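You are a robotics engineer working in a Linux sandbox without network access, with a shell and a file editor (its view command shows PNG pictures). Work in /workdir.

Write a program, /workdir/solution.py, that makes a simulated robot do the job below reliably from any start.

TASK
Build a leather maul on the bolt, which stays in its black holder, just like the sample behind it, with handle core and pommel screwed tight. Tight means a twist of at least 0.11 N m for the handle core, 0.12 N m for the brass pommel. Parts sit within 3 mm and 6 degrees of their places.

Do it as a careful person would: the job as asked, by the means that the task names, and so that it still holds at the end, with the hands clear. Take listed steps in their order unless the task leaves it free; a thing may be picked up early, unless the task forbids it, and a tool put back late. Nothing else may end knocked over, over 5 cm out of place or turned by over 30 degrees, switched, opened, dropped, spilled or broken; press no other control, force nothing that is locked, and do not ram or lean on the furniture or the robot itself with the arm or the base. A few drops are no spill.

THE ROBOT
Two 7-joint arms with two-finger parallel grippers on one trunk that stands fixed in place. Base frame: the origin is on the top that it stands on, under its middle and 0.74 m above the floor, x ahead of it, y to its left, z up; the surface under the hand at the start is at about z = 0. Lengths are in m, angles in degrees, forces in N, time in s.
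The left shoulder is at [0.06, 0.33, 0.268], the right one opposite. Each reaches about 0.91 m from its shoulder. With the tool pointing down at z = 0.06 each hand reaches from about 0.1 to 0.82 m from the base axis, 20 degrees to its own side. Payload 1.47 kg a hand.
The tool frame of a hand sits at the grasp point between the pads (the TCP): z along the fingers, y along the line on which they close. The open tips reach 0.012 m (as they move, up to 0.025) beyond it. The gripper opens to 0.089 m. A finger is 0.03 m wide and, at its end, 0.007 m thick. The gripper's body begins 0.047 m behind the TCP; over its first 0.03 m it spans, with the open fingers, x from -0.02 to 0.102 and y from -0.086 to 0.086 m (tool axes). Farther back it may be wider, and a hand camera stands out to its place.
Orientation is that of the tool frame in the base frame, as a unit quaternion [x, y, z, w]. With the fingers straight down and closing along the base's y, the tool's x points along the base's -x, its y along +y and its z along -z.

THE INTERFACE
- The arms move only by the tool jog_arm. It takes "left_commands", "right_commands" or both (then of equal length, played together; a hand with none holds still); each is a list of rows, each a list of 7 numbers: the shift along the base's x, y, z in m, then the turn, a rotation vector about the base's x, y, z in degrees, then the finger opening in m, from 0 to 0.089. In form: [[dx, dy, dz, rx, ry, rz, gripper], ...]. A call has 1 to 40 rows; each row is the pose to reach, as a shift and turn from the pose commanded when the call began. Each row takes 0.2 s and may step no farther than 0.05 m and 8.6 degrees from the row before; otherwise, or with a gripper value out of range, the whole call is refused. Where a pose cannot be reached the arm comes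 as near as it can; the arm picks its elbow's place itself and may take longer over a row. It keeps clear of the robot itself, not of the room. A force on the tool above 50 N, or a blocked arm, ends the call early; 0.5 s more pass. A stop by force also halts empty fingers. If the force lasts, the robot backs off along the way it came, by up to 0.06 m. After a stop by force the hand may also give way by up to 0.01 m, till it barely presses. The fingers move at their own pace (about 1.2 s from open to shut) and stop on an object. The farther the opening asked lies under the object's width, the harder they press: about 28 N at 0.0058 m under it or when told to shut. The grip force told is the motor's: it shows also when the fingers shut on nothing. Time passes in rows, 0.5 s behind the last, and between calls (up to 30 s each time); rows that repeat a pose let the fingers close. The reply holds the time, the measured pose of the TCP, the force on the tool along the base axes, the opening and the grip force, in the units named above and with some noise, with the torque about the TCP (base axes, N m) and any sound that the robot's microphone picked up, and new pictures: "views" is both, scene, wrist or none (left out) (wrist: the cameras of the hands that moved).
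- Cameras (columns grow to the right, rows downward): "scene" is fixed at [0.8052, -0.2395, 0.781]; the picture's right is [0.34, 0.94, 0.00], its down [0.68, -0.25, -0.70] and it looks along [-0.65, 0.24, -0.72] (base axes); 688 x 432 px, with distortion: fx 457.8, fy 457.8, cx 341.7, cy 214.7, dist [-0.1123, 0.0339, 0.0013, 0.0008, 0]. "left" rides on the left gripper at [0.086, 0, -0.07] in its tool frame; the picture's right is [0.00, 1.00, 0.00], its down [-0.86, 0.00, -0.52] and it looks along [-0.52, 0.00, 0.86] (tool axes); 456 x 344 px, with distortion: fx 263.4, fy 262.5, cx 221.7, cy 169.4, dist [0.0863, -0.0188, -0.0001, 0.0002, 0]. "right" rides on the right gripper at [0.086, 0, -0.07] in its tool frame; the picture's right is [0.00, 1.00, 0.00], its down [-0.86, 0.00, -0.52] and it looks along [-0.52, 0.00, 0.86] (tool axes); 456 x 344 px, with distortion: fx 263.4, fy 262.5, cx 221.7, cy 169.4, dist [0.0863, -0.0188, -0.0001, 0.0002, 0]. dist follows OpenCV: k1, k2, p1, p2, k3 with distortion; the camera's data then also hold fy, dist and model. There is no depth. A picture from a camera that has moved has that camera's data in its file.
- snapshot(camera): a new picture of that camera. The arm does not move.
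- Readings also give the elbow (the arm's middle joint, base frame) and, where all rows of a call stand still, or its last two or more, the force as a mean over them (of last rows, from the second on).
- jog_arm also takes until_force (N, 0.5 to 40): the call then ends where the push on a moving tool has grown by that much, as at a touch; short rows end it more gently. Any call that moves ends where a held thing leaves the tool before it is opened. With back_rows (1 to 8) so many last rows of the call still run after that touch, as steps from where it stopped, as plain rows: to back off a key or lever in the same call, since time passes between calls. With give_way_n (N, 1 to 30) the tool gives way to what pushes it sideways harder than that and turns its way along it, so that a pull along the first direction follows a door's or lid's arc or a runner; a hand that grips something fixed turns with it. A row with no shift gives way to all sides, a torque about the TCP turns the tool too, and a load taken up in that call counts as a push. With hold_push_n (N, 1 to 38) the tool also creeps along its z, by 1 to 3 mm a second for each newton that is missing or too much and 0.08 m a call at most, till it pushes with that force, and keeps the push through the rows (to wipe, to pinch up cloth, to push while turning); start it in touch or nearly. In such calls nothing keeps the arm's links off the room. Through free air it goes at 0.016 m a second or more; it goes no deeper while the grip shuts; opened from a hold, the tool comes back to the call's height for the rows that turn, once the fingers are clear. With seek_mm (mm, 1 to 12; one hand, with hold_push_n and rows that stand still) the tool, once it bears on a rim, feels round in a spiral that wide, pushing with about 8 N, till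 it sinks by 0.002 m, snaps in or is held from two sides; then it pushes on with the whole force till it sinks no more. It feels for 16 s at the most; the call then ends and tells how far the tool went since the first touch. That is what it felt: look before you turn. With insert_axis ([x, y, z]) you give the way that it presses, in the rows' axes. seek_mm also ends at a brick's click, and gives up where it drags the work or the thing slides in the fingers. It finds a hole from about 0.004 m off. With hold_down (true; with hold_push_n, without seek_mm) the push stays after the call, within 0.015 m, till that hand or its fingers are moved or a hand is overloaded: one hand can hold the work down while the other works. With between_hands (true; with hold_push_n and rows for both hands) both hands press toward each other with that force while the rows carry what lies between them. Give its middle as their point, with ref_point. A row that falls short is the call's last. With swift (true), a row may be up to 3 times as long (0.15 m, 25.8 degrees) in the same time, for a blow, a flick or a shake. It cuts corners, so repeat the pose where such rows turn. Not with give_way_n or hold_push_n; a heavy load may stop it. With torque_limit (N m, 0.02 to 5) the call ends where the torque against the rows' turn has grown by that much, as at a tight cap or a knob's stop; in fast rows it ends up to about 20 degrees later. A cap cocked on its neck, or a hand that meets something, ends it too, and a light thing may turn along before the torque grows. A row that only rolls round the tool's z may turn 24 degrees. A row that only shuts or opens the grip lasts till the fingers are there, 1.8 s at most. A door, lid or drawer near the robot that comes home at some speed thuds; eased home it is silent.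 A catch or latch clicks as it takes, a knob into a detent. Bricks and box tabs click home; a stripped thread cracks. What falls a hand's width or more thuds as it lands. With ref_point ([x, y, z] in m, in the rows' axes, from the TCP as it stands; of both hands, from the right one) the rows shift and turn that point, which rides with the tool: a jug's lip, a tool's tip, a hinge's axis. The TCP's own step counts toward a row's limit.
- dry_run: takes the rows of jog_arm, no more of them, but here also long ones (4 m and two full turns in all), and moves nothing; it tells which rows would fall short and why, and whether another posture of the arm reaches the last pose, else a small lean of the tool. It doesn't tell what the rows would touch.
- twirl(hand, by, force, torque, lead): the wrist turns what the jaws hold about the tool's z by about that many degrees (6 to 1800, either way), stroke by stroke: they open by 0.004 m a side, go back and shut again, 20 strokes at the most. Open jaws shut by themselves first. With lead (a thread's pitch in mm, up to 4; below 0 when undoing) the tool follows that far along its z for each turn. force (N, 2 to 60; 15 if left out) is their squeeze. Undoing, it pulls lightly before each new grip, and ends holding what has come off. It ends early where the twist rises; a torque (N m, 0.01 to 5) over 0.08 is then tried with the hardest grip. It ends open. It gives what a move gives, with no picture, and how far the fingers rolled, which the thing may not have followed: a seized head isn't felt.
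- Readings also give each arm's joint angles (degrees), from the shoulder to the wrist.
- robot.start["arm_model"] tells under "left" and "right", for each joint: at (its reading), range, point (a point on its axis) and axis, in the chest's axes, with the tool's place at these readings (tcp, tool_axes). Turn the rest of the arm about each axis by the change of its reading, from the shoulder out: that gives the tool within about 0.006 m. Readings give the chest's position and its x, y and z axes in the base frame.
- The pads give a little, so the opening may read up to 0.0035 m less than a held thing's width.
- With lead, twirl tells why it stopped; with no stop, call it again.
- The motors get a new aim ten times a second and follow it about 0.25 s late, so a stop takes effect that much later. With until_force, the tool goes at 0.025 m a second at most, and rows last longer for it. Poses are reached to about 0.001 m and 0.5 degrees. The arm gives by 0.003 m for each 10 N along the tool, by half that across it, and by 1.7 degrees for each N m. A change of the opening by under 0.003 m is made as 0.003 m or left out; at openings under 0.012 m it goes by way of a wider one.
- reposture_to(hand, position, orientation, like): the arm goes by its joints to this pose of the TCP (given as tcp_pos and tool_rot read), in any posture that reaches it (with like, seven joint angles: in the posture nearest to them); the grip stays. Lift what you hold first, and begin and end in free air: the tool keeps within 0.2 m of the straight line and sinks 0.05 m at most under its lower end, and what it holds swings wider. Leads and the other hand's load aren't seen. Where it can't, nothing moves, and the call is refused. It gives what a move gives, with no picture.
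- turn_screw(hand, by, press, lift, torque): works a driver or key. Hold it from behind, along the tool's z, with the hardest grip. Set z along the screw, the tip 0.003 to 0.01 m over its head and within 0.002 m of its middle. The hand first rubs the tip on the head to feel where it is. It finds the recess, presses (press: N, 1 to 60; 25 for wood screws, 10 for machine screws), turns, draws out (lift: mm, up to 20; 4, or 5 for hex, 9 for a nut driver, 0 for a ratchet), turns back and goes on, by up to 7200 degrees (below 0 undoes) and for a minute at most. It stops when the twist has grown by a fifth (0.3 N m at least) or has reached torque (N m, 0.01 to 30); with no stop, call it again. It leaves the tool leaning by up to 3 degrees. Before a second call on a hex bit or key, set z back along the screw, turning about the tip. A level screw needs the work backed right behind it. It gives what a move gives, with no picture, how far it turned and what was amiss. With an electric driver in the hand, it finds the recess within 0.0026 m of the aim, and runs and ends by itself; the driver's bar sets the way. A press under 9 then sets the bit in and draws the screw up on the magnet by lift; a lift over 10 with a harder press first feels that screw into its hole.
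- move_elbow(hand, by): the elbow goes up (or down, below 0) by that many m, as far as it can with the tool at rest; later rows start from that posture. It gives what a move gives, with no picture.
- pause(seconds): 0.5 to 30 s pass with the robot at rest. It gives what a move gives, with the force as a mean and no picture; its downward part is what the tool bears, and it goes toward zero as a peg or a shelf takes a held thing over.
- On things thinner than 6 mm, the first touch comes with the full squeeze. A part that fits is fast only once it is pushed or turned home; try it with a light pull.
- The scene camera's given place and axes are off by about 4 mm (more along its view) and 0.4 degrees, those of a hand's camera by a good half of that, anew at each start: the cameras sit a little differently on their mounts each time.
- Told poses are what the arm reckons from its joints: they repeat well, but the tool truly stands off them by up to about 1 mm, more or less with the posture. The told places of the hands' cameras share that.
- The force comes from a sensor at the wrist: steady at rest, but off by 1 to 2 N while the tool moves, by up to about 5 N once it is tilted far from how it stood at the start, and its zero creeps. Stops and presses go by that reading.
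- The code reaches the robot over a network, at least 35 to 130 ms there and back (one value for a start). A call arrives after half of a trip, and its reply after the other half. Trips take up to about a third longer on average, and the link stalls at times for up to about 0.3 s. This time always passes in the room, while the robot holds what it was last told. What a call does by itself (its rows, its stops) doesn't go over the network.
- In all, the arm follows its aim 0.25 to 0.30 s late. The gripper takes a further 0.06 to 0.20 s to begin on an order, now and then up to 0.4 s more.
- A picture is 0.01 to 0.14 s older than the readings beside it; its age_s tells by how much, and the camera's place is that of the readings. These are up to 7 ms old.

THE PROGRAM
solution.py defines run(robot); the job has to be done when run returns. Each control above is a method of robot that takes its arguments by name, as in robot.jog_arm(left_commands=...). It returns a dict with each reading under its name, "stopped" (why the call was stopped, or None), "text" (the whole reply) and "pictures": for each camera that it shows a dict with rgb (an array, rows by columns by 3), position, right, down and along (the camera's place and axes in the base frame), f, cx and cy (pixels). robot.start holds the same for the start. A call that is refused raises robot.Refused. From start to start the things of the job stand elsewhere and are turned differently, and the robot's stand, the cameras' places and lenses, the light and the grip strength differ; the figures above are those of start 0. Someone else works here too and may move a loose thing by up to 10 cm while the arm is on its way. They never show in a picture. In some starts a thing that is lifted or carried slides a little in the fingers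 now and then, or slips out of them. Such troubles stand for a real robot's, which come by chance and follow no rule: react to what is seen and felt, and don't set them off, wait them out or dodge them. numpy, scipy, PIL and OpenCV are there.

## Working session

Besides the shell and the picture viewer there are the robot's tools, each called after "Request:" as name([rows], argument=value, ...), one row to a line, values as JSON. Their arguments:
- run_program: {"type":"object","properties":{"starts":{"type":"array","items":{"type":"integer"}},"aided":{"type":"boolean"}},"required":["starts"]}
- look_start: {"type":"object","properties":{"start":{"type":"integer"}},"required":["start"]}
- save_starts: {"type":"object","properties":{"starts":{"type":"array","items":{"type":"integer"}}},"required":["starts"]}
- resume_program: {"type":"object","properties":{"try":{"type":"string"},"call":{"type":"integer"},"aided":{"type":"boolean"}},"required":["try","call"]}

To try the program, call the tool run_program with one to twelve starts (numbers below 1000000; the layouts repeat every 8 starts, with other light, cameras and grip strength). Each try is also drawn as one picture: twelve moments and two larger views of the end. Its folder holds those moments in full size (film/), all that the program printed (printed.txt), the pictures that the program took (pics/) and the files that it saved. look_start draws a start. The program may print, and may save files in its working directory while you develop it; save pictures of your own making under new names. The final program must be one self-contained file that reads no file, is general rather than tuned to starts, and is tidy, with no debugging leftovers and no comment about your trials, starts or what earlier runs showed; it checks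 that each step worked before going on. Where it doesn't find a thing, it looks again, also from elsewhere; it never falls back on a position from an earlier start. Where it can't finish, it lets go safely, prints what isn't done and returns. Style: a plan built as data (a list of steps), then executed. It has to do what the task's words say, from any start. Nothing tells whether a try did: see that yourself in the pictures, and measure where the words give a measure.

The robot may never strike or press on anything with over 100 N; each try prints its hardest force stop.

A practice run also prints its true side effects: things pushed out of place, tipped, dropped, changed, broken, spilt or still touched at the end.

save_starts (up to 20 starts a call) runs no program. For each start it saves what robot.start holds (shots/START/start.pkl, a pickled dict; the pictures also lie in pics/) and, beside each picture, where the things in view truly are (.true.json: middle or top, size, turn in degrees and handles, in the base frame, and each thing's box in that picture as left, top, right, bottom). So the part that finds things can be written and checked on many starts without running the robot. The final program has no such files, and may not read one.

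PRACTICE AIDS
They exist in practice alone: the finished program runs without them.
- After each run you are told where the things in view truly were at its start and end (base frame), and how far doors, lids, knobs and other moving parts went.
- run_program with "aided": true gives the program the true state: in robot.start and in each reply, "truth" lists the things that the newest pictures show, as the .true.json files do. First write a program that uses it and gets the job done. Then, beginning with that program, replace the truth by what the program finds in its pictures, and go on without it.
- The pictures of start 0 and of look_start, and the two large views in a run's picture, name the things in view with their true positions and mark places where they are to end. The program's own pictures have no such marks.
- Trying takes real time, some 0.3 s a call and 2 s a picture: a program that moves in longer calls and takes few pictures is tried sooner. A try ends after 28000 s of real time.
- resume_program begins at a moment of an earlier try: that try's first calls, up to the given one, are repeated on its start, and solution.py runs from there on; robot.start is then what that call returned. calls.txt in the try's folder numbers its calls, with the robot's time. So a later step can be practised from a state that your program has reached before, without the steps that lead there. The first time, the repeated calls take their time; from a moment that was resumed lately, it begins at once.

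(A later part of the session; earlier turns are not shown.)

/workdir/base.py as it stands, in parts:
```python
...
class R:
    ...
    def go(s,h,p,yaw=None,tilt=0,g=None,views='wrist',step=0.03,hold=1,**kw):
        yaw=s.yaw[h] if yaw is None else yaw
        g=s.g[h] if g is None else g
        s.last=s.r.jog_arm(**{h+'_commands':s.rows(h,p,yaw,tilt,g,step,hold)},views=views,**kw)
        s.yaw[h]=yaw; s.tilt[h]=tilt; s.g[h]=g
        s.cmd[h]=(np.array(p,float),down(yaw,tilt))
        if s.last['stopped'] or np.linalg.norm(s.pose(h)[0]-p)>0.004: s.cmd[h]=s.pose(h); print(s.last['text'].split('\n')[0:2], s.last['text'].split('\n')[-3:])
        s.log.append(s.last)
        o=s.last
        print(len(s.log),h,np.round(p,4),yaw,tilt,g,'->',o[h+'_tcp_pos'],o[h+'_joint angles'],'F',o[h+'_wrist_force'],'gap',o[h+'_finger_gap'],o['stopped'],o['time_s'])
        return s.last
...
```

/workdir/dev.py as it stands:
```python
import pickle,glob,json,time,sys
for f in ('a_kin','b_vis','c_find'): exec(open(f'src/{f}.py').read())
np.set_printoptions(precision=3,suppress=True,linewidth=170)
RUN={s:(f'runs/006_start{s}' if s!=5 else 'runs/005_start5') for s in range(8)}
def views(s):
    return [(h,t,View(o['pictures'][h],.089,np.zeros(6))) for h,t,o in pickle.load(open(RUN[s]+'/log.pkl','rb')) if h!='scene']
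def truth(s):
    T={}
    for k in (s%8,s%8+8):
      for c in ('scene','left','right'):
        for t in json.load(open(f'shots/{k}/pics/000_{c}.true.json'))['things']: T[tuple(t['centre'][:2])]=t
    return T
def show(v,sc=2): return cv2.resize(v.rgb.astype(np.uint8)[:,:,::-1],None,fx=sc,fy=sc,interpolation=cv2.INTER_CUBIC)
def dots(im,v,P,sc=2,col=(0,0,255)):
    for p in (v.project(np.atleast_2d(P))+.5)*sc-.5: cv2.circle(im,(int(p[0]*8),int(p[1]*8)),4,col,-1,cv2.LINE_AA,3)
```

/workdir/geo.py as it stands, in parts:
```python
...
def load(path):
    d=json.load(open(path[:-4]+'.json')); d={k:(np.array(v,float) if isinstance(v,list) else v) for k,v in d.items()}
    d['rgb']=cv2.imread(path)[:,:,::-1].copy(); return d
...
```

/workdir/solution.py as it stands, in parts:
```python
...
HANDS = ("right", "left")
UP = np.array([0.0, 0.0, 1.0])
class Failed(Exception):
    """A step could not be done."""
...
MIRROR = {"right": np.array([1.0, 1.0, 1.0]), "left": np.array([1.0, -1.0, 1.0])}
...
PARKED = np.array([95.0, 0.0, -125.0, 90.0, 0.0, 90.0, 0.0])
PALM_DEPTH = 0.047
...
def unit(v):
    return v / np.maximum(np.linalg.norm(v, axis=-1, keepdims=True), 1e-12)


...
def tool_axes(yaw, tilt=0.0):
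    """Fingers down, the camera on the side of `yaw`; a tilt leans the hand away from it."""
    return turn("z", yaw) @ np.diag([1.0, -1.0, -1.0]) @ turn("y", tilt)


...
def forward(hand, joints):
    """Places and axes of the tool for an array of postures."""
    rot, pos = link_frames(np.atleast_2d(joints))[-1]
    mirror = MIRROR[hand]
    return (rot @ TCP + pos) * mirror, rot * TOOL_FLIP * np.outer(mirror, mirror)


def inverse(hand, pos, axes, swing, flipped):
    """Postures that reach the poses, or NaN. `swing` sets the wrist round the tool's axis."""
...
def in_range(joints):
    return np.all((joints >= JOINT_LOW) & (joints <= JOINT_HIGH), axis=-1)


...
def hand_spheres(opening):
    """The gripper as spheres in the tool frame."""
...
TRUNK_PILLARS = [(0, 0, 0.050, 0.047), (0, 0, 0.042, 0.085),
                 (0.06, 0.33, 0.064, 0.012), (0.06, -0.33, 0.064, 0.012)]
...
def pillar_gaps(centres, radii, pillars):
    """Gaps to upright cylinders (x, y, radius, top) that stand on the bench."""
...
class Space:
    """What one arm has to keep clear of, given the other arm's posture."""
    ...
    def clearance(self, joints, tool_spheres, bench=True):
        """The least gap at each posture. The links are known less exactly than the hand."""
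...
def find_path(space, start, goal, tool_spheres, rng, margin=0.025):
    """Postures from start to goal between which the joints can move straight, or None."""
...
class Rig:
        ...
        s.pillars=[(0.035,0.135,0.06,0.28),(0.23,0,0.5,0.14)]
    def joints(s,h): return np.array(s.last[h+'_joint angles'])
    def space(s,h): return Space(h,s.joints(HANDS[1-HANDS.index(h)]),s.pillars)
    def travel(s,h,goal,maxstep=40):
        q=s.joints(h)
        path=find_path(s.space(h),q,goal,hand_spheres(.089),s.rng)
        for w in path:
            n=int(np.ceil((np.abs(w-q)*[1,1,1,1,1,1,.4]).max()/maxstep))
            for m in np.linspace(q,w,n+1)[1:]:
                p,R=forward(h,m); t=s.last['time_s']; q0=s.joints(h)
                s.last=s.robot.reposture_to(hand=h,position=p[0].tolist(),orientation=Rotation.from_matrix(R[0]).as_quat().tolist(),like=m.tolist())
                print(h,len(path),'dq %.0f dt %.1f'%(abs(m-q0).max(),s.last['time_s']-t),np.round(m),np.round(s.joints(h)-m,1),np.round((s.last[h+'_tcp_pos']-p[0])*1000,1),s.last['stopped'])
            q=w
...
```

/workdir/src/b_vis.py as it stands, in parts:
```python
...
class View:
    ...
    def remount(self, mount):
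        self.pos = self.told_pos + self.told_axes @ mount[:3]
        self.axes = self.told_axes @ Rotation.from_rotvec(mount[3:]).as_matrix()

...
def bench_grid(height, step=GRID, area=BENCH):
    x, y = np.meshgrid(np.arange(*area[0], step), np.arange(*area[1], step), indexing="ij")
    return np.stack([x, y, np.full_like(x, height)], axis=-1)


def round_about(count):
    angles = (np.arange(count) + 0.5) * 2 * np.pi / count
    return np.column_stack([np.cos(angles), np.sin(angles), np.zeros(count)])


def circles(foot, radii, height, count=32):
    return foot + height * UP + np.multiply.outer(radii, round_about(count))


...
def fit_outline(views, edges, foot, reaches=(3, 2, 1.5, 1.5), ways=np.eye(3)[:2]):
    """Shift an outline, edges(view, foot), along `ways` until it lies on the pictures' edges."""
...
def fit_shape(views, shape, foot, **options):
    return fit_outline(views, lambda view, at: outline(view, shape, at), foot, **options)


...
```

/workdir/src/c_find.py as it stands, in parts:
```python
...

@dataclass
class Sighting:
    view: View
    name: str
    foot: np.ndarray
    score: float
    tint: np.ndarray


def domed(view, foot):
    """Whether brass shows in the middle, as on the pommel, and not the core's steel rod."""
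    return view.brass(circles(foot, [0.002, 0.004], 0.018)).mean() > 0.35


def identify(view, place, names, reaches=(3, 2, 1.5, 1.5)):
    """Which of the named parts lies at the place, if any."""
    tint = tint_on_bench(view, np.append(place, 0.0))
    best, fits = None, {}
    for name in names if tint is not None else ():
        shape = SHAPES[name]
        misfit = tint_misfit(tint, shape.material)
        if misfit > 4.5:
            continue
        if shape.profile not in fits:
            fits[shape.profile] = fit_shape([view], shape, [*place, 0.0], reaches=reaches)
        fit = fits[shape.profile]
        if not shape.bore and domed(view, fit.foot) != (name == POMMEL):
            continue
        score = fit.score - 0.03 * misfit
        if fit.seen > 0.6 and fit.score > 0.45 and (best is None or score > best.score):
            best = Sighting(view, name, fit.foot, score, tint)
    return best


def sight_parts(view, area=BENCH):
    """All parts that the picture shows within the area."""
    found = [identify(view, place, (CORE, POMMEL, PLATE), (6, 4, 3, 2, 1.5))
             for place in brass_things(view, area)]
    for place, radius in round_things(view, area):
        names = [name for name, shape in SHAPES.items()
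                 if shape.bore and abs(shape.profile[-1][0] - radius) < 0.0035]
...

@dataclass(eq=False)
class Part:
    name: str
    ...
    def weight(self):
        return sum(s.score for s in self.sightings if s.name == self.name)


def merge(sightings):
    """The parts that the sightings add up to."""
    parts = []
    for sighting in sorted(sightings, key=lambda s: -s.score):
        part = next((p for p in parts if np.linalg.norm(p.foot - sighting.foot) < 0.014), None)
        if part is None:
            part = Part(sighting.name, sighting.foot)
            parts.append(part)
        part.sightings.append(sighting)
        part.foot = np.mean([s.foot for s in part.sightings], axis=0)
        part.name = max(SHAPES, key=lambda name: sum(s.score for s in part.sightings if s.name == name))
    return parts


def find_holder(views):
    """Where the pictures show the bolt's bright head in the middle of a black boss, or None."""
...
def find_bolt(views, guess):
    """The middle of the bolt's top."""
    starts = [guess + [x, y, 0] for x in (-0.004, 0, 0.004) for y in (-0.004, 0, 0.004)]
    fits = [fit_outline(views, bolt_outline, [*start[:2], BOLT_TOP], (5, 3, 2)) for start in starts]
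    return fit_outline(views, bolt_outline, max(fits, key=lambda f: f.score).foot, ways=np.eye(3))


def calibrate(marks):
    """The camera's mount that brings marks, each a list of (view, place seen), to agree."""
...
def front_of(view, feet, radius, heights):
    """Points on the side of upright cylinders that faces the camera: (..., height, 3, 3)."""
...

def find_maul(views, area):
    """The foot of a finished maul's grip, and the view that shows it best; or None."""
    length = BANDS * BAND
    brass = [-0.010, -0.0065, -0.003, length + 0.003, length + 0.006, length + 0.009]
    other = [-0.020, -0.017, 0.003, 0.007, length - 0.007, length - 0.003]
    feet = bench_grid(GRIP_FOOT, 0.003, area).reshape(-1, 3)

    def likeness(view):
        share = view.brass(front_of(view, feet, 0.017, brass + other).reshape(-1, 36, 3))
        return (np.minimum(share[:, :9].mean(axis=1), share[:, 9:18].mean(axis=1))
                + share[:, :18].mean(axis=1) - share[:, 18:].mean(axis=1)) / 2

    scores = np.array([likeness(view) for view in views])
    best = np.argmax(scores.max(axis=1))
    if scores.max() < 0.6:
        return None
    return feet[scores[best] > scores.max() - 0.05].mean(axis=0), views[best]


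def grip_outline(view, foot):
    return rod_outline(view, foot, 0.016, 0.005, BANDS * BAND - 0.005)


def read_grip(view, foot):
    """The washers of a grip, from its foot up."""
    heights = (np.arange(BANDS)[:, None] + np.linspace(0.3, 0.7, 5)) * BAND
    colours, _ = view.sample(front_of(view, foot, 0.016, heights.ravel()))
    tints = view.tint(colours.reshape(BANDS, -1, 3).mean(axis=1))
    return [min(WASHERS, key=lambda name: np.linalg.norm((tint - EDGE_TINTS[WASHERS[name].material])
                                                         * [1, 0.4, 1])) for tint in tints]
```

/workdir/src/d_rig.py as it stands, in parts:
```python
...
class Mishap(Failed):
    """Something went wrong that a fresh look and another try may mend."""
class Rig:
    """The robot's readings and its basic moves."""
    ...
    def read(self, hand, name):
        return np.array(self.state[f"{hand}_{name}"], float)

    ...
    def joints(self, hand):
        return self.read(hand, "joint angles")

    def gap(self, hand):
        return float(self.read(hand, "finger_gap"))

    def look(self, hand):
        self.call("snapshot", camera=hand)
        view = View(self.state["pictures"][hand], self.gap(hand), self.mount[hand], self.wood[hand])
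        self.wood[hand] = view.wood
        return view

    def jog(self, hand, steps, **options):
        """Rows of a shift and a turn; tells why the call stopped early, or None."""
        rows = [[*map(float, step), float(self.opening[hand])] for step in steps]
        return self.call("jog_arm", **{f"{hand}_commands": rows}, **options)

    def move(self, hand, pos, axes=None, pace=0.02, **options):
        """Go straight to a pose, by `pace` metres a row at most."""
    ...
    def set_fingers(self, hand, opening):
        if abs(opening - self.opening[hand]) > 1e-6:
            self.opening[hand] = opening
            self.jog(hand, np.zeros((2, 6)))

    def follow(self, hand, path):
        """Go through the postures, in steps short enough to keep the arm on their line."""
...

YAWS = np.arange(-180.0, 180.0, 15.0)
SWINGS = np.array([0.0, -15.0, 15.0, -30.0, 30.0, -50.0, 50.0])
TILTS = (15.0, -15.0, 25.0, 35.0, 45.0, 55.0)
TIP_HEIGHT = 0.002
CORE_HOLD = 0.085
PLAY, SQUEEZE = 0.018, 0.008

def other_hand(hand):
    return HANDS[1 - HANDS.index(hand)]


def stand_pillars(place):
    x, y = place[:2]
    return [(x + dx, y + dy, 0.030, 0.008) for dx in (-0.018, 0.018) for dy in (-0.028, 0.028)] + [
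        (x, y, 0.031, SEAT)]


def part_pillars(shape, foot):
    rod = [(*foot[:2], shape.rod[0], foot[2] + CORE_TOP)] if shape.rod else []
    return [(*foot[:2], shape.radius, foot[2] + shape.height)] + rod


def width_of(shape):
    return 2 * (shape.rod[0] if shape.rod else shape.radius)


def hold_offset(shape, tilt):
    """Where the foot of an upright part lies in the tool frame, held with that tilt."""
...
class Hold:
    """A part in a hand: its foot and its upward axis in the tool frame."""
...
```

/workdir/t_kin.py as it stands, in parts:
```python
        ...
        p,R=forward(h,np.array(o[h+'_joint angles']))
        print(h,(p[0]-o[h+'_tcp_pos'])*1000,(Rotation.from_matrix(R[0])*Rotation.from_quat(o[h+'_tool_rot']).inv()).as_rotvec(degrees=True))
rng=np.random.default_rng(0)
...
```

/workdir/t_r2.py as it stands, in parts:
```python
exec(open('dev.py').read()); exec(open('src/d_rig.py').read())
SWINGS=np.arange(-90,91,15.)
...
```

```bash
cd /workdir; python3 - <<'E'
s=open('src/d_rig.py').read()
i=s.index('@dataclass\nclass Reach')
s=s[:i]+'''@dataclass
class Reach:
    """A hand's way to a place: its pose there, and its postures there, just above and high up."""
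    hand: str
    tilt: float
    pos: np.ndarray
    axes: np.ndarray
    postures: np.ndarray
    clearance: float
    cost: float


def best_reach(space, now, place, offset, tilt, lifts, tool_spheres, yaws=YAWS, enough=0.02):
    """The best way to bring the tool's point `offset` down to `place` from above, or None."""
    yaw, swing, flipped = (a.ravel() for a in np.meshgrid(yaws, SWINGS, [False, True]))
    axes = tool_axes(yaw, np.full(len(yaw), float(tilt)))
    pos = place - axes @ offset
    low, high = lifts[0] * UP, lifts[1] * UP + SLANTS * (lifts[1] - lifts[0])
    shifts = np.vstack([0 * UP, low, (low + high) / 2, high])
    postures = inverse(space.hand, pos[:, None] + shifts, axes[:, None], swing[:, None], flipped[:, None])
    usable = in_range(postures) & (np.abs(postures - postures[:, 1:2]).max(axis=2) < 35)
    effort = np.abs(postures[:, 1] - now) @ [0.2, 0.3, 0.2, 0.1, 0.1, 0.1, 0.08] + np.abs(swing)
    choices = np.flatnonzero(usable[:, :2].all(axis=1))

    def cost_of(i, clearance):
        return effort[i] + 300 * max(0.0, 1 - clearance / enough) ** 2

    best = None
    for i in choices[np.argsort(effort[choices])]:
        limit = np.inf if best is None else best.cost
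        if effort[i] > limit:
            break
        below = space.clearance(postures[i, :2], tool_spheres, bench=False).min()
        if below < LEAST_CLEARANCE or cost_of(i, below) > limit:
            continue
        above = np.zeros(len(shifts))
        above[usable[i]] = space.clearance(postures[i, usable[i]], tool_spheres, bench=False)
        above = np.minimum(above[2:].reshape(2, -1).min(axis=0), min(below, enough))
        way = np.argmax(above > above.max() - 0.0005)
        if above[way] >= LEAST_CLEARANCE and cost_of(i, above[way]) < limit:
            best = Reach(space.hand, tilt, pos[i], axes[i], postures[i, [0, 1, 2 + len(SLANTS) + way]],
                         above[way], cost_of(i, above[way]))
    return best
'''
s=s.replace('''YAWS = np.arange(-180.0, 180.0, 15.0)
SWINGS = np.array([0.0, -15.0, 15.0, -30.0, 30.0, -50.0, 50.0])
TILTS = (15.0, -15.0, 25.0, 35.0, 45.0, 55.0)
''','''YAWS = np.arange(-180.0, 180.0, 10.0)
SWINGS = np.array([0.0, -15.0, 15.0, -30.0, 30.0, -45.0, 45.0])
TILTS = (0, -10, 10, -20, 20, 30, 40, 50)
SLANTS = np.vstack([0 * UP, 0.2 * round_about(6), 0.5 * round_about(8)])
LEAST_CLEARANCE, GOOD_CLEARANCE = 0.003, 0.010
''').replace('PLAY, SQUEEZE = 0.018, 0.008','PLAY, SQUEEZE = 0.012, 0.008')
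open('src/d_rig.py','w').write(s)
E
cat > src/e_job.py <<'E'


# --------------------------------------------------------------------------------------------
# The job
# --------------------------------------------------------------------------------------------

LOOKOUTS = ((0.44, 0.20, 0.27), (0.28, 0.17, 0.24), (0.20, -0.20, 0.26))   # y to the hand's own side
UNSEEN_BENCH = [(0.23, 0.0, 0.5, 0.14)]
UNSEEN_SAMPLE = [(0.03, y, 0.065, 0.27) for y in (-0.135, 0.135)]
BEHIND_HOLDER = ((-0.08, 0.20), (-0.30, 0.30))
ARM_COLUMNS = [(0.06, y, 0.047, 0.32) for y in (-0.33, 0.33)]
TRIES = 8


class Job:
    """What is known of the bench and of the maul so far, and the steps that work on them."""

    def __init__(self, robot):
        self.rig = Rig(robot)
        self.rng = np.random.default_rng(0)
        self.parts, self.built, self.washers = [], [], []
        self.bolt, self.sample, self.hold = {}, None, None
        self.surveyed = False

    # What stands in the way

    def stack_top(self):
        return SEAT + sum(SHAPES[name].height for name in self.built)

    def rod_top(self):
        return GRIP_FOOT - SHAPES[CORE].height + CORE_TOP if CORE in self.built else BOLT_TOP

    def pillars(self, but=None):
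        pillars = [] if self.surveyed else list(UNSEEN_BENCH)
        if self.sample is None:
            pillars += UNSEEN_SAMPLE
        else:
            x, y = self.sample[:2]
            pillars += stand_pillars(self.sample) + [(x, y, 0.030, 0.07), (x, y, 0.024, 0.11), (x, y, 0.018, 0.25)]
            pillars += [(x + 0.040, y + along, 0.007, 0.032) for along in np.linspace(-0.045, 0.045, 10)]
        if self.bolt:
            foot = np.mean(list(self.bolt.values()), axis=0) * [1, 1, 0] + SEAT * UP
            pillars += stand_pillars(foot) + [(*foot[:2], 0.007, self.rod_top())]
            for name in self.built:
                pillars.append(part_pillars(SHAPES[name], foot)[0])
                foot = foot + SHAPES[name].height * UP
        return pillars + [pillar for part in self.parts if part is not but
                          for pillar in part_pillars(part.shape, part.foot)]

    def hidden(self, view, foot):
        """Whether something tall stands between the camera and the foot."""
        tall = np.array([p for p in self.pillars() + TRUNK_PILLARS + ARM_COLUMNS
                         if p[3] > 0.022 and np.hypot(*(p[:2] - foot[:2])) > 0.01 and p not in UNSEEN_BENCH])
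        line = np.linspace(foot + 0.01 * UP, view.pos, 60)
        return pillar_gaps(line, np.full(len(line), 0.002), tall).min() < 0

    # Going about

    def tool_spheres(self, hand):
        spheres = hand_spheres(self.rig.gap(hand))
        return np.vstack([spheres, self.hold.spheres()]) if self.hold and self.hold.hand == hand else spheres

    def go(self, hand, goal):
        space = Space(hand, self.rig.joints(other_hand(hand)), self.pillars())
        path = find_path(space, self.rig.joints(hand), goal, self.tool_spheres(hand), self.rng)
        if path is None:
            raise Mishap(f"no free way was found for the {hand} arm")
        self.rig.follow(hand, path)

    def parked(self, hand):
        return np.linalg.norm(self.rig.pos(hand) - forward(hand, PARKED)[0][0]) < 0.01

    def travel(self, hand, goal):
        """Take the hand to the posture, with the other arm out of the way."""
        if not self.parked(other_hand(hand)):
            self.go(other_hand(hand), PARKED)
        self.go(hand, goal)

    def reach(self, hand, place, offset, tilt, lifts, tool_spheres, but=None, **options):
        space = Space(hand, PARKED, self.pillars(but))
        return best_reach(space, self.rig.joints(hand), np.asarray(place, float), offset, tilt, lifts,
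                          tool_spheres, **options)

    def look_from(self, hand, place, yaw=0.0, tilt=0.0):
        """A picture with the tool at the place, or None if it can't go there."""
        reach = self.reach(hand, place, np.zeros(3), tilt, (0.0, 0.0), self.tool_spheres(hand),
                           yaws=[yaw], enough=0.03)
        if reach is None:
            return None
        self.travel(hand, reach.postures[0])
        return self.rig.look(hand)

    # Finding things

    def survey(self):
        sightings = [sighting for hand in HANDS for sighting in self.survey_with(hand)]
        self.parts = [part for part in merge(sightings) if part.weight > 0.55]
        self.surveyed = True

    def survey_with(self, hand):
        side = np.array([1.0, -MIRROR[hand][1], 1.0])
        views = [view for place in LOOKOUTS if (view := self.look_from(hand, place * side))]
        if self.sample is None:
            self.read_sample(hand, views)
        holder = find_holder(views)
        if holder is None:
            raise Mishap("the holder was not seen")
        close = [view for yaw in (80.0, 0.0, -80.0)
                 if (view := self.look_from(hand, holder + [0.02, 0.0, 0.20], yaw))]
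        sightings = [s for view in views + close for s in sight_parts(view) if not self.hidden(view, s.foot)]
        rings = [[s for s in part.sightings if s.name == part.name] for part in merge(sightings)
                 if part.shape.bore]
        marks = [[(s.view, s.foot) for s in seen] for seen in rings if len(seen) > 1]
        self.rig.mount[hand] = calibrate(marks)
        top = find_bolt(close, holder).foot
        tips = [(view, fit_outline([view], bolt_outline, top).foot) for view in close]
        marks = [[(s.view, fit_shape([s.view], SHAPES[s.name], s.foot, reaches=(4, 2, 1.5)).foot) for s in seen]
                 for seen in rings if len(seen) > 1]
        self.rig.mount[hand] = calibrate(marks + [tips])
        bolt = find_bolt(close, holder)
        if bolt.score < 0.45:
            raise Mishap("the bolt was not seen")
        self.bolt[hand] = bolt.foot
        for s in sightings:
            s.view.remount(self.rig.mount[hand])
            s.foot = fit_shape([s.view], SHAPES[s.name], s.foot, reaches=(4, 2, 1.5)).foot
        return sightings

    def read_sample(self, hand, earlier):
        for y in (0.13, -0.13, 0.0, 0.22, -0.22):
            view = self.look_from(hand, (0.24, y, 0.27), tilt=-25.0)
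            foot = view and find_maul(view, BEHIND_HOLDER)
            if foot is not None:
                self.sample = fit_outline([view, *earlier], grip_outline, foot, (5, 3, 2, 1.5)).foot
                self.washers = read_grip(view, foot)
                return
        raise Mishap("the sample was not seen")

    def refresh(self, view, around, span=0.13):
        """Bring what is known of the parts near a place up to date with a picture."""
        area = [(max(middle - span, low), min(middle + span, high)) for middle, (low, high) in zip(around, BENCH)]
        seen = [s for s in sight_parts(view, area) if not self.hidden(view, s.foot)]
        for part in list(self.parts):
            match = next((s for s in seen if np.linalg.norm(s.foot - part.foot) < 0.008), None)
            if match:
                seen.remove(match)
                part.add(match)
            elif not self.hidden(view, part.foot) and bare(view, part.foot):
                self.parts.remove(part)
        for sighting in seen:
            if sighting.score > 0.5:
                self.parts = [part for part in self.parts if np.linalg.norm(part.foot - sighting.foot) > 0.025]
                self.parts.insert(0, Part(sighting.name, sighting.foot, [sighting]))

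    def choose(self, name):
        """A part of that name; the bench is searched again if none is known."""
        places = [(hand, np.array(place) * [1.0, -MIRROR[hand][1], 1.0]) for hand in HANDS for place in LOOKOUTS]
        while not any(part.name == name for part in self.parts):
            if not places:
                raise Failed(f"no {name} was found")
            view = self.look_from(*places.pop(0))
            if view:
                self.refresh(view, (0.2, 0.0), 0.5)
        return [part for part in self.parts if part.name == name]

    # Taking parts

    def plan_grasp(self, parts):
        """The part that is best to take and the way to it: upright if there is room for that."""
        options = []
        for tilt in TILTS:
            for part in parts:
                shape = part.shape
                lifts = (0.03, 0.085) if shape.rod else (0.04, 0.135)
                for hand in HANDS:
                    reach = self.reach(hand, part.foot, hold_offset(shape, tilt), tilt, lifts,
                                       hand_spheres(width_of(shape) + PLAY), but=part)
                    if reach:
                        options.append((reach.cost + (30 if tilt else 0) + 0.5 * abs(tilt), part, reach))
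            if any(reach.clearance >= GOOD_CLEARANCE for _, _, reach in options):
                break
        if not options:
            raise Failed(f"the {parts[0].name} is out of reach")
        return min(options, key=lambda option: option[0])[1:]

    def take(self, name):
        rig, shape = self.rig, SHAPES[name]
        part, reach = self.plan_grasp(self.choose(name))
        hand, planned, width = reach.hand, part.foot, width_of(shape)
        rig.set_fingers(hand, width + PLAY)
        self.travel(hand, reach.postures[2])
        self.refresh(rig.look(hand), planned)
        space = Space(hand, PARKED, self.pillars(but=part))
        if (part not in self.parts or part.name != name or np.linalg.norm(part.foot - planned) > 0.004
                or space.clearance(reach.postures, hand_spheres(width + PLAY), bench=False).min()
                < min(reach.clearance, GOOD_CLEARANCE) - 0.003):
            raise Mishap(f"things near the {name} have been moved")
        rig.follow(hand, reach.postures[1:2])
        try:
            self.close_on(part, reach)
        finally:
            rig.move(hand, forward(hand, reach.postures[1])[0][0], pace=0.012)
            rig.follow(hand, reach.postures[2:])

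    def close_on(self, part, reach):
        rig, hand, shape = self.rig, reach.hand, part.shape
        fit = fit_shape([rig.look(hand)], shape, part.foot, reaches=(6, 4, 2, 1.5))
        if fit.score < 0.35 or np.linalg.norm(fit.foot - part.foot) > 0.005:
            raise Mishap(f"the {part.name} is no longer where it was")
        part.foot = fit.foot
        pos = fit.foot - reach.axes @ hold_offset(shape, reach.tilt)
        if rig.move(hand, pos + 0.022 * UP, reach.axes, until_force=6) or rig.move(
                hand, pos, reach.axes, pace=0.003, until_force=6):
            raise Mishap(f"the fingers met something beside the {part.name}")
        rig.set_fingers(hand, width_of(shape) - SQUEEZE)
        if not -0.0055 < rig.gap(hand) - width_of(shape) < 0.0015:
            rig.set_fingers(hand, width_of(shape) + PLAY)
            raise Mishap(f"the fingers did not close on the {part.name}")
        self.parts.remove(part)
        axes = rig.axes(hand)
        foot = axes.T @ (fit.foot - rig.pos(hand)) * [1, 0, 1]
        self.hold = Hold(hand, part.name, reach.tilt, foot, unit(axes.T @ UP * [1, 0, 1]))

    def let_go(self):
        hold, self.hold = self.hold, None
        self.rig.set_fingers(hold.hand, width_of(hold.shape) + PLAY)

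    def set_down(self):
        """Put the held part on a free spot of the bench."""
        rig, hold = self.rig, self.hold
        spots = bench_grid(0.0, 0.01, ((0.15, 0.405), (-0.12, 0.125))).reshape(-1, 3)
        room = pillar_gaps(spots, np.full(len(spots), hold.shape.radius), np.array(self.pillars() + TRUNK_PILLARS))
        tall = np.array(self.pillars() + TRUNK_PILLARS)[:, 3] > 0.05
        room = np.minimum(room[:, ~tall].min(axis=1), room[:, tall].min(axis=1) - 0.04)
        for spot in spots[np.argsort(-room)[:20]]:
            reach = self.reach(hold.hand, spot, hold.foot, hold.tilt, (0.03, 0.135),
                               hand_spheres(width_of(hold.shape) + PLAY))
            if reach and reach.clearance >= GOOD_CLEARANCE:
                break
        else:
            raise Failed(f"there is no room to put the {hold.name} down")
        self.travel(hold.hand, reach.postures[2])
        rig.follow(hold.hand, reach.postures[1:2])
        if not rig.move(hold.hand, reach.pos + 0.006 * UP, reach.axes, until_force=5):
            rig.move(hold.hand, reach.pos - 0.001 * UP, pace=0.001, until_force=3)
        self.let_go()
        self.parts.insert(0, Part(hold.name, spot))
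        rig.move(hold.hand, reach.pos + 0.03 * UP)
        rig.follow(hold.hand, reach.postures[2:])

    def fetch(self, name):
        """End with the named part held upright, straight below the hand."""
        while self.hold is None or self.hold.tilt:
            if self.hold:
                self.set_down()
            self.take(name)

    # Building

    def over_rod(self, height):
        """Bring the held part's foot above the rod; tells the tool's axes and its place for a foot at z = 0."""
        rig, hold = self.rig, self.hold
        place = self.bolt[hold.hand] * [1, 1, 0] + (self.rod_top() + 0.045) * UP
        reach = self.reach(hold.hand, place, hold.foot, 0, (0.0, 0.0), self.tool_spheres(hold.hand))
        if reach is None:
            raise Failed("the bolt is out of reach")
        self.travel(hold.hand, reach.postures[0])
        view = rig.look(hold.hand)
        return reach.axes, reach.pos - place[2] * UP

    def thread(self, name):
        rig, shape = self.rig, SHAPES[name]
        self.fetch(name)
        hand = self.hold.hand
        shoulder = self.rod_top() - (CORE_TOP - SHAPES[CORE].rod[1] if CORE in self.built else 0.0)
        axes, base = self.over_rod(0)
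        deepest = max(self.stack_top(), self.rod_top() - self.hold.foot[2] - PALM_DEPTH + 0.005)
        rig.move(hand, base + (self.rod_top() + 0.010) * UP, axes)
        rig.move(hand, base + (shoulder + 0.002) * UP, axes, until_force=6)
        if rig.move(hand, base + (shoulder - 0.006) * UP, pace=0.001, until_force=5):
            rig.jog(hand, np.zeros((3, 6)), hold_push_n=8, seek_mm=4)
        rig.move(hand, rig.pos(hand) * [1, 1, 0] + (base[2] + deepest + 0.001) * UP, pace=0.004, until_force=10)
        self.let_go()
        self.built.append(name)
        rig.move(hand, rig.pos(hand) * [1, 1, 0] + (self.rod_top() + 0.05) * UP)
        rig.look(hand)

    def screw(self, name, torque):
        rig = self.rig
        self.fetch(name)
        hand = self.hold.hand
        axes, base = self.over_rod(0)
        rig.move(hand, base + (self.rod_top() + 0.010) * UP, axes)
        rig.move(hand, base + (self.rod_top() + 0.002) * UP, axes, until_force=6)
        rig.move(hand, base + (self.rod_top() - 0.008) * UP, pace=0.001, until_force=4)
        rig.look(hand)
        raise Failed("test")


def attempt(job, action, *arguments):
    for remaining in reversed(range(TRIES)):
        try:
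            return action(job, *arguments)
        except Mishap as mishap:
            print(f"{mishap}; trying again")
            if not remaining:
                raise


def run(robot):
    job = Job(robot)
    attempt(job, Job.survey)
    steps = ([(Job.thread, name) for name in HEAD] + [(Job.screw, CORE, 0.18)]
             + [(Job.thread, name) for name in job.washers] + [(Job.screw, POMMEL, 0.18)])
    try:
        for step in steps:
            attempt(job, *step)
    except Failed as failure:
        print(failure)
E
python3 - <<'E'
s=open('/workdir/src/c_find.py').read()
i=s.index('def find_maul'); j=s.index('def grip_outline')
s=s[:i]+'''def find_maul(view, area):
    """The foot of a finished maul's grip, found by the brass below and above it; or None."""
    length = BANDS * BAND
    brass = [-0.010, -0.0065, -0.003, length + 0.003, length + 0.006, length + 0.009]
    other = [-0.020, -0.017, 0.003, 0.007, length - 0.007, length - 0.003]
    feet = bench_grid(GRIP_FOOT, 0.003, area).reshape(-1, 3)
    share = view.brass(front_of(view, feet, 0.017, brass + other).reshape(-1, 36, 3))
    scores = (np.minimum(share[:, :9].mean(axis=1), share[:, 9:18].mean(axis=1))
              + share[:, :18].mean(axis=1) - share[:, 18:].mean(axis=1)) / 2
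    return feet[scores > scores.max() - 0.05].mean(axis=0) if scores.max() > 0.6 else None


'''+s[j:]
s=s.replace('''        return sum(s.score for s in self.sightings if s.name == self.name)
''','''        return sum(s.score for s in self.sightings if s.name == self.name)

    def add(self, sighting):
        self.sightings.append(sighting)
        self.foot = sighting.foot
        self.name = max(SHAPES, key=lambda name: sum(s.score for s in self.sightings if s.name == name))
''')
s=s.replace('''        part.sightings.append(sighting)
        part.foot = np.mean([s.foot for s in part.sightings], axis=0)
        part.name = max(SHAPES, key=lambda name: sum(s.score for s in part.sightings if s.name == name))
''','''        part.add(sighting)
        part.foot = np.median([s.foot for s in part.sightings], axis=0)
''')
s=s.replace('@dataclass\nclass Sighting','@dataclass(eq=False)\nclass Sighting')
s=s.replace('''def domed(''','''def bare(view, foot):
    """Whether the picture shows nothing but bench at the place."""
    colours, seen = view.sample(circles(foot, [0.002, 0.006, 0.011], 0.010))
    tint = view.tint(colours.mean(axis=1))
    return seen.all() and np.abs(tint[:, ::2]).max() < 0.035 and np.ptp(tint[:, 1]) < 0.2


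def domed(''')
open('/workdir/src/c_find.py','w').write(s)
E
cat > src/z_dev.py <<'E'


# ---- development wrapper (not part of the final program)
import pickle as _pk, time as _time, traceback as _tb, builtins as _bi
np.set_printoptions(precision=1, suppress=True, linewidth=200)
_f = open("dbg.txt", "w")
def dbg(*a): _f.write(" ".join(map(str, a)) + "\n"); _f.flush()
def print(*a): dbg("##", *a); _bi.print(*a)
_N = [0]; _T0 = _time.time(); _views = []
_call = Rig.call
def _logged(self, control, **k):
    _N[0] += 1
    try: r = _call(self, control, **k)
    except Exception as e:
        dbg(_N[0], control, "EXC", e); raise
    if control == "snapshot": dbg(_N[0], "snap", k["camera"]); return r
    h = k.get("hand") or ("left" if "left_commands" in k else "right")
    ex = {a: b for a, b in k.items() if a not in ("hand", "position", "orientation", "like") and not a.endswith("commands")}
    if "like" in k: ex["dq"] = int(np.abs(self.joints(h) - k["like"]).max())
    if h + "_commands" in k: c = k[h + "_commands"]; ex["n"] = len(c); ex["d"] = (np.array(c[-1]) * [1e3, 1e3, 1e3, 1, 1, 1, 1e3]).round(1).tolist()
    dbg(_N[0], "%.1f" % self.state["time_s"], control[:5], h[0], self.pos(h) * 1000, self.joints(h).round().astype(int), "F", self.read(h, "wrist_force"), "T", self.read(h, "ft_torque") * 100, "g %.1f" % (self.gap(h) * 1000), str(ex).replace("'", ""), r or "")
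    extra = [l for l in self.state["text"].split("\n") if not l.startswith(("left_", "right_", "time_s", "chest")) and l.strip()]
    if extra and (r or control not in ("reposture_to",) and (len(ex) > 3 or control != "jog_arm") or any("ound" in l for l in extra)): dbg("     >", " | ".join(extra)[:600])
    return r
Rig.call = _logged
_look = Rig.look
def _look2(self, hand):
    v = _look(self, hand); v.n = _N[0]
    j = _JOB[0]
    _views.append(dict(n=_N[0], hand=hand, pic=self.state["pictures"][hand], gap=self.gap(hand), mount=self.mount[hand], wood=v.wood, pos=self.pos(hand), axes=self.axes(hand),
                       hold=None if j.hold is None else dict(vars(j.hold)), built=list(j.built), bolt=dict(j.bolt), parts=[(p.name, p.foot) for p in j.parts], by=_tb.extract_stack()[-2].name))
    return v
Rig.look = _look2
_JOB = [None]; _STATES = {}
def _state(j):
    return dict(parts=[(p.name, p.foot.tolist(), p.weight) for p in j.parts], built=list(j.built), washers=j.washers, bolt={h: b.tolist() for h, b in j.bolt.items()},
                sample=None if j.sample is None else j.sample.tolist(), mount={h: m.tolist() for h, m in j.rig.mount.items()}, wood={h: None if m is None else m.tolist() for h, m in j.rig.wood.items()},
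                opening=dict(j.rig.opening), hold=None if j.hold is None else {k: (v.tolist() if isinstance(v, np.ndarray) else v) for k, v in vars(j.hold).items()})
_init = Job.__init__
def _init2(self, robot):
    _init(self, robot); _JOB[0] = self
Job.__init__ = _init2
def _wrap(name):
    f = getattr(Job, name)
    def g(self, *a, **k):
        if name in ("thread", "screw", "inspect"):
            _STATES[_N[0]] = _state(self)
            dbg("=====", name, *a, "after call", _N[0], "real %.0f" % (_time.time() - _T0))
        r = f(self, *a, **k)
        if name == "plan_grasp": dbg("  grasp", r[0].name, r[0].foot[:2] * 1000, r[1].hand, "tilt", r[1].tilt, "clear %.0f" % (r[1].clearance * 1000), r[1].postures[0].round().astype(int))
        if name == "survey":
            dbg("  bolt", {h: b * 1000 for h, b in self.bolt.items()}, "sample", self.sample * 1000, [w[:3] for w in self.washers])
            dbg("  parts", "; ".join("%s %d %d w%.1f" % (p.name, *p.foot[:2] * 1000, p.weight) for p in self.parts))
        return r
    setattr(Job, name, g)
for _n in ("thread", "screw", "inspect", "plan_grasp", "survey"):
    if hasattr(Job, _n): _wrap(_n)
def _restore(robot, S):
    j = Job(robot); A = np.array
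    j.parts = [Part(n, A(f), [Sighting(None, n, A(f), w, None)]) for n, f, w in S["parts"]]
    j.built, j.washers, j.bolt, j.sample, j.surveyed = S["built"], S["washers"], {h: A(b) for h, b in S["bolt"].items()}, A(S["sample"]), True
    j.rig.mount = {h: A(m) for h, m in S["mount"].items()}; j.rig.wood = {h: A(m) for h, m in S["wood"].items()}; j.rig.opening = S["opening"]
    if S["hold"]: j.hold = Hold(**{k: (A(v) if isinstance(v, list) else v) for k, v in S["hold"].items()})
    return j
_run = run
def run(robot):
    try:
        if "_experiment" in globals(): _experiment(robot)
        else: _run(robot)
    except Exception:
        dbg(_tb.format_exc()); _bi.print(_tb.format_exc()[-600:])
    finally:
        if _JOB[0]: _STATES[_N[0]] = _state(_JOB[0])
        _pk.dump(_views, open("views.pkl", "wb")); _pk.dump(_STATES, open("states.pkl", "wb"))
        dbg("end real %.0f" % (_time.time() - _T0))
E
cat > build.sh <<'E'
#!/bin/bash
# build.sh final | dev [extra files]
cd /workdir
if [ "$1" = final ]; then cat src/[a-e]_*.py > solution.py; else shift; cat src/[a-e]_*.py src/z_dev.py "$@" > solution.py; fi
python3 -m py_compile solution.py && wc -l solution.py
E
chmod +x build.sh; ./build.sh dev
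cat > fake.py <<'E'
# kinematics-only stand-in to test planning offline
exec(open('dev.py').read()); exec(open('src/d_rig.py').read()); exec(open('src/e_job.py').read())
class Fake:
    class Refused(Exception): pass
    def __init__(s,start):
        s.start=pickle.load(open(f'shots/{start}/start.pkl','rb')); s.st=dict(s.start); s.n=0
    def setq(s,h,q):
        p,R=forward(h,np.array(q)); s.st.update({h+'_joint angles':list(q),h+'_tcp_pos':p[0],h+'_tool_rot':Rotation.from_matrix(R[0]).as_quat(),'stopped':None}); return s.st
    def reposture_to(s,hand,position,orientation,like): s.n+=1; return s.setq(hand,like)
    def jog_arm(s,**k):
        h='left' if 'left_commands' in k else 'right'; s.st[h+'_finger_gap']=k[h+'_commands'][-1][-1]; return s.st
E
cat > t_p.py <<'E'
exec(open('fake.py').read())
for s in map(int,sys.argv[1:]):
    V,P=pickle.load(open(f'tmp/Q{s}.pkl','rb'))
    F=Fake(s); j=Job(F); j.rig.look=lambda h:1; t0=time.time()
    H=find_holder([v for h,t,v in V])
    for h in HANDS:
        r=[j.look_from(h,np.array(p)*[1,-MIRROR[h][1],1]) for p in LOOKOUTS]
        if h=='right': r.append(j.look_from(h,(0.24,.13,.27),tilt=-25.)); j.sample=np.array([H[0]-.22,.13,.123])
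        r+=[j.look_from(h,H+[.02,0,.2],y) for y in (80.,0.,-80.)]
        j.bolt[h]=H+UP*.1185
        if not all(r): print('look fail',h,r)
    print(s,'survey moves',F.n,'%.1f'%(time.time()-t0))
    P=[p for p in P if p.weight>0.6 and p.foot[0]>-0.05]
    for p in P:
        if p.name==POMMEL and p.foot[1]<0: p.name=CORE
    j.parts=P; j.surveyed=True; out=[]
    for name in [*HEAD,CORE]+[k+' washer' for k in 'black tan brown brown red tan red brown brown tan black'.split()]+[POMMEL]:
        t0=time.time(); n0=F.n
        try:
            part,r=j.plan_grasp(j.choose(name)); t1=time.time()
            j.rig.set_fingers(r.hand,width_of(part.shape)+PLAY); j.travel(r.hand,r.postures[2])
            j.parts.remove(part); j.hold=Hold(r.hand,name,r.tilt,hold_offset(part.shape,r.tilt),tool_axes(0.,float(r.tilt)).T@UP); j.rig.set_fingers(r.hand,width_of(part.shape))
            if r.tilt:
                j.set_down(); part,r2=j.plan_grasp(j.parts[:1]); j.travel(r2.hand,r2.postures[2]); j.parts.remove(part); j.hold=Hold(r2.hand,name,0,hold_offset(part.shape,0),-UP)
                out.append('[->%d,%d t%d c%d]'%(*part.foot[:2]*1000,r2.tilt,r2.clearance*1000))
            j.over_rod(0); j.hold=None
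            out.append('%s:%s t%d c%d m%d %.0f+%.0fs;'%(name[:5],r.hand[0],r.tilt,r.clearance*1000,F.n-n0,t1-t0,time.time()-t1))
        except Failed as e: out.append('FAIL %s %s;'%(name,e)); j.hold=None
        j.built.append(name)
    print(' '.join(out))
E
(python3 t_p.py 0 1 2 3 > tmp/f1.txt 2>&1 &  python3 t_p.py 4 5 6 7 > tmp/f2.txt 2>&1; wait); cat tmp/f1.txt tmp/f2.txt
```

```text
1346 solution.py
0 survey moves 33 1.2
brass:l t0 c19 m4 0+0s; 58 mm:l t0 c20 m2 0+0s; 54 mm:l t0 c20 m2 0+0s; 50 mm:l t0 c18 m2 0+0s; 46 mm:l t0 c20 m2 0+0s; 42 mm:l t0 c20 m2 0+0s; steel:l t0 c20 m6 0+0s; handl:l t0 c20 m2 0+0s; black:r t0 c20 m10 1+1s; tan w:r t0 c20 m4 1+0s; brown:r t0 c20 m2 1+0s; brown:r t0 c20 m4 1+0s; red w:r t0 c20 m4 1+0s; tan w:r t0 c19 m4 1+0s; red w:l t0 c19 m13 1+1s; brown:l t0 c20 m4 1+0s; brown:l t0 c20 m4 0+0s; tan w:l t0 c12 m8 1+3s; black:r t0 c20 m13 0+0s; brass:r t0 c5 m7 6+0s;
1 survey moves 31 1.7
brass:l t0 c20 m2 0+0s; 58 mm:l t0 c20 m4 0+0s; 54 mm:l t0 c19 m2 0+0s; [->160,-120 t0 c20] 50 mm:l t-10 c12 m12 1+1s; 46 mm:l t0 c20 m2 0+0s; 42 mm:l t0 c20 m2 0+0s; steel:l t0 c20 m4 0+0s; handl:l t0 c20 m2 0+0s; black:r t0 c20 m10 0+0s; tan w:r t0 c20 m2 2+0s; brown:r t0 c20 m4 1+0s; brown:r t0 c18 m4 1+0s; red w:r t0 c20 m3 0+0s; tan w:l t0 c14 m12 1+1s; red w:l t0 c20 m4 0+0s; brown:l t0 c20 m4 1+0s; brown:r t0 c20 m10 1+0s; [->400,-120 t0 c20] tan w:r t-10 c11 m12 1+1s; black:r t0 c15 m6 0+0s; brass:r t0 c15 m2 0+0s;
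2 survey moves 31 1.7
brass:l t0 c19 m4 0+0s; 58 mm:l t0 c20 m2 0+0s; [->400,-50 t0 c20] 54 mm:r t40 c12 m18 6+1s; 50 mm:l t0 c20 m10 0+0s; 46 mm:l t0 c20 m2 0+0s; 42 mm:l t0 c20 m2 0+0s; steel:l t0 c20 m6 0+0s; handl:l t0 c18 m3 0+0s; black:l t0 c20 m3 0+0s; tan w:r t0 c20 m9 1+0s; brown:r t0 c19 m4 1+0s; brown:r t0 c20 m6 1+0s; red w:r t0 c20 m4 1+0s; tan w:r t0 c20 m3 0+0s; red w:l t0 c13 m12 1+1s; brown:l t0 c20 m4 1+0s; [->400,-120 t0 c20] brown:r t-10 c20 m15 1+1s; tan w:r t0 c20 m4 0+0s; black:r t0 c20 m4 0+0s; brass:r t0 c7 m10 2+3s;
3 survey moves 32 1.7
Traceback (most recent call last):
  File "/workdir/t_p.py", line 20, in <module>
    part,r=j.plan_grasp(j.choose(name)); t1=time.time()
                        ~~~~~~~~^^^^^^
  File "<string>", line 163, in choose
  File "<string>", line 142, in refresh
  File "<string>", line 71, in sight_parts
  File "<string>", line 6, in brass_things
AttributeError: 'int' object has no attribute 'pos'
4 survey moves 31 1.2
brass:l t0 c19 m2 0+0s; 58 mm:l t0 c20 m2 0+0s; 54 mm:r t0 c17 m9 0+1s; 50 mm:l t0 c19 m10 0+1s; 46 mm:l t0 c20 m2 0+0s; 42 mm:l t0 c20 m4 0+0s; steel:l t0 c20 m6 0+0s; handl:l t0 c20 m2 0+0s; black:l t0 c20 m3 0+0s; tan w:l t0 c19 m4 2+0s; brown:l t0 c20 m4 0+0s; brown:l t0 c20 m4 0+0s; red w:l t0 c20 m4 1+0s; tan w:r t0 c20 m10 1+1s; red w:r t0 c20 m4 0+0s; brown:r t0 c20 m4 0+0s; brown:r t0 c20 m2 0+0s; [->400,-120 t0 c20] tan w:r t-10 c15 m7 1+0s; black:r t0 c19 m4 0+0s; [->400,-120 t0 c20] brass:r t-20 c13 m10 2+0s;
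5 survey moves 29 1.4
brass:l t0 c20 m6 0+0s; 58 mm:l t0 c20 m2 0+0s; 54 mm:l t0 c20 m2 0+0s; 50 mm:l t0 c20 m2 0+0s; 46 mm:l t0 c20 m2 0+0s; 42 mm:l t0 c20 m4 0+0s; steel:r t0 c20 m8 0+1s; handl:r t0 c20 m5 0+0s; black:r t0 c20 m3 0+0s; tan w:r t0 c19 m4 2+0s; brown:r t0 c20 m4 1+0s; brown:r t0 c20 m4 0+0s; red w:r t0 c20 m4 1+0s; tan w:r t0 c14 m4 1+0s; red w:l t0 c20 m11 1+1s; brown:r t0 c20 m10 0+0s; brown:r t0 c20 m4 0+0s; [->150,-120 t0 c20] tan w:l t-10 c11 m16 2+1s; black:r t0 c19 m10 0+0s; [->150,-120 t0 c20] brass:r t-10 c18 m18 1+2s;
6 survey moves 31 1.8
brass:l t0 c20 m2 0+0s; 58 mm:l t0 c20 m2 0+0s; 54 mm:l t0 c17 m2 0+0s; 50 mm:l t0 c19 m4 0+0s; 46 mm:l t0 c20 m2 0+0s; 42 mm:l t0 c20 m4 0+0s; steel:l t0 c20 m4 0+0s; handl:r t0 c20 m11 0+1s; black:r t0 c20 m3 0+0s; tan w:r t0 c20 m2 1+0s; brown:r t0 c20 m2 0+0s; brown:r t0 c19 m4 0+0s; red w:r t0 c20 m4 1+0s; tan w:r t0 c20 m4 1+0s; red w:l t0 c20 m13 1+1s; brown:l t0 c20 m4 0+0s; brown:r t0 c20 m10 0+0s; [->400,-120 t0 c20] tan w:r t-10 c12 m8 1+0s; black:r t0 c20 m4 0+0s; brass:r t0 c19 m4 0+0s;
7 survey moves 29 1.6
brass:l t0 c20 m2 0+0s; 58 mm:l t0 c20 m4 0+0s; 54 mm:l t0 c15 m5 1+0s; [->390,-120 t0 c20] 50 mm:r t50 c10 m22 6+1s; 46 mm:l t0 c20 m2 0+0s; 42 mm:l t0 c20 m2 0+0s; steel:l t0 c20 m4 0+0s; handl:l t0 c20 m2 0+0s; black:r t0 c20 m10 0+1s; tan w:r t0 c20 m2 0+0s; brown:r t0 c20 m4 1+0s; brown:r t0 c20 m4 1+0s; red w:r t0 c16 m4 0+0s; tan w:r t0 c20 m4 0+0s; red w:r t0 c20 m4 0+0s; brown:l t0 c20 m10 0+1s; brown:l t0 c20 m4 0+0s; tan w:l t0 c20 m4 0+0s; black:r t0 c20 m10 0+0s; [->150,-120 t0 c20] brass:r t40 c10 m22 6+2s;
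```

Request:
run_program(starts=[0])

```text
start 0: the program ran to its end; ended at 305 s after 201 calls; force stops 0; side effects: ml core is still touched; picture: runs/007_start0/film.png
truly, at the start (base frame, m): wide brass plate middle [0.24, -0.314, 0.004], turned 92.0 degrees; largest rawhide disc middle [0.234, -0.114, 0.007], turned 112.0 degrees; large rawhide disc middle [0.138, -0.096, 0.007], turned 60.0 degrees; middling rawhide disc middle [0.106, -0.215, 0.007], turned 57.0 degrees; small rawhide disc middle [0.336, -0.086, 0.007], turned 126.0 degrees; smallest rawhide disc middle [0.208, -0.199, 0.007], turned 72.0 degrees; steel spacer middle [0.351, -0.321, 0.004], turned 129.0 degrees; leather washer middle [0.101, 0.114, 0.005], turned 100.0 degrees; leather washer middle [0.356, 0.021, 0.005], turned 120.0 degrees; leather washer middle [0.119, 0.179, 0.005], turned 95.0 degrees; leather washer middle [0.333, 0.329, 0.005], turned 92.0 degrees; leather washer middle [0.242, 0.103, 0.005], turned 126.0 degrees; leather washer middle [0.15, 0.245, 0.005], turned 68.0 degrees; leather washer middle [0.373, 0.211, 0.005], turned 88.0 degrees; leather washer middle [0.33, 0.275, 0.005], turned 105.0 degrees; leather washer middle [0.253, 0.242, 0.005], turned 110.0 degrees
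truly, at the end (base frame, m): largest rawhide disc middle [0.225, 0.0, 0.037], turned 122.0 degrees; large rawhide disc middle [0.226, 0.0, 0.051], turned 79.0 degrees; middling rawhide disc middle [0.226, 0.0, 0.065], turned 77.0 degrees; small rawhide disc middle [0.226, 0.0, 0.079], turned 117.0 degrees; smallest rawhide disc middle [0.226, 0.0, 0.093], turned 81.0 degrees; steel spacer middle [0.226, 0.0, 0.104], turned 125.0 degrees; leather washer middle [0.101, 0.114, 0.005], turned 100.0 degrees; leather washer middle [0.356, 0.021, 0.005], turned 120.0 degrees; leather washer middle [0.119, 0.179, 0.005], turned 95.0 degrees; leather washer middle [0.333, 0.329, 0.005], turned 92.0 degrees; leather washer middle [0.242, 0.103, 0.005], turned 126.0 degrees; leather washer middle [0.15, 0.245, 0.005], turned 68.0 degrees; leather washer middle [0.373, 0.211, 0.005], turned 88.0 degrees; leather washer middle [0.33, 0.275, 0.005], turned 105.0 degrees; leather washer middle [0.253, 0.242, 0.005], turned 110.0 degrees; leather washer middle [0.138, 0.002, 0.005], turned 123.0 degrees
test
```

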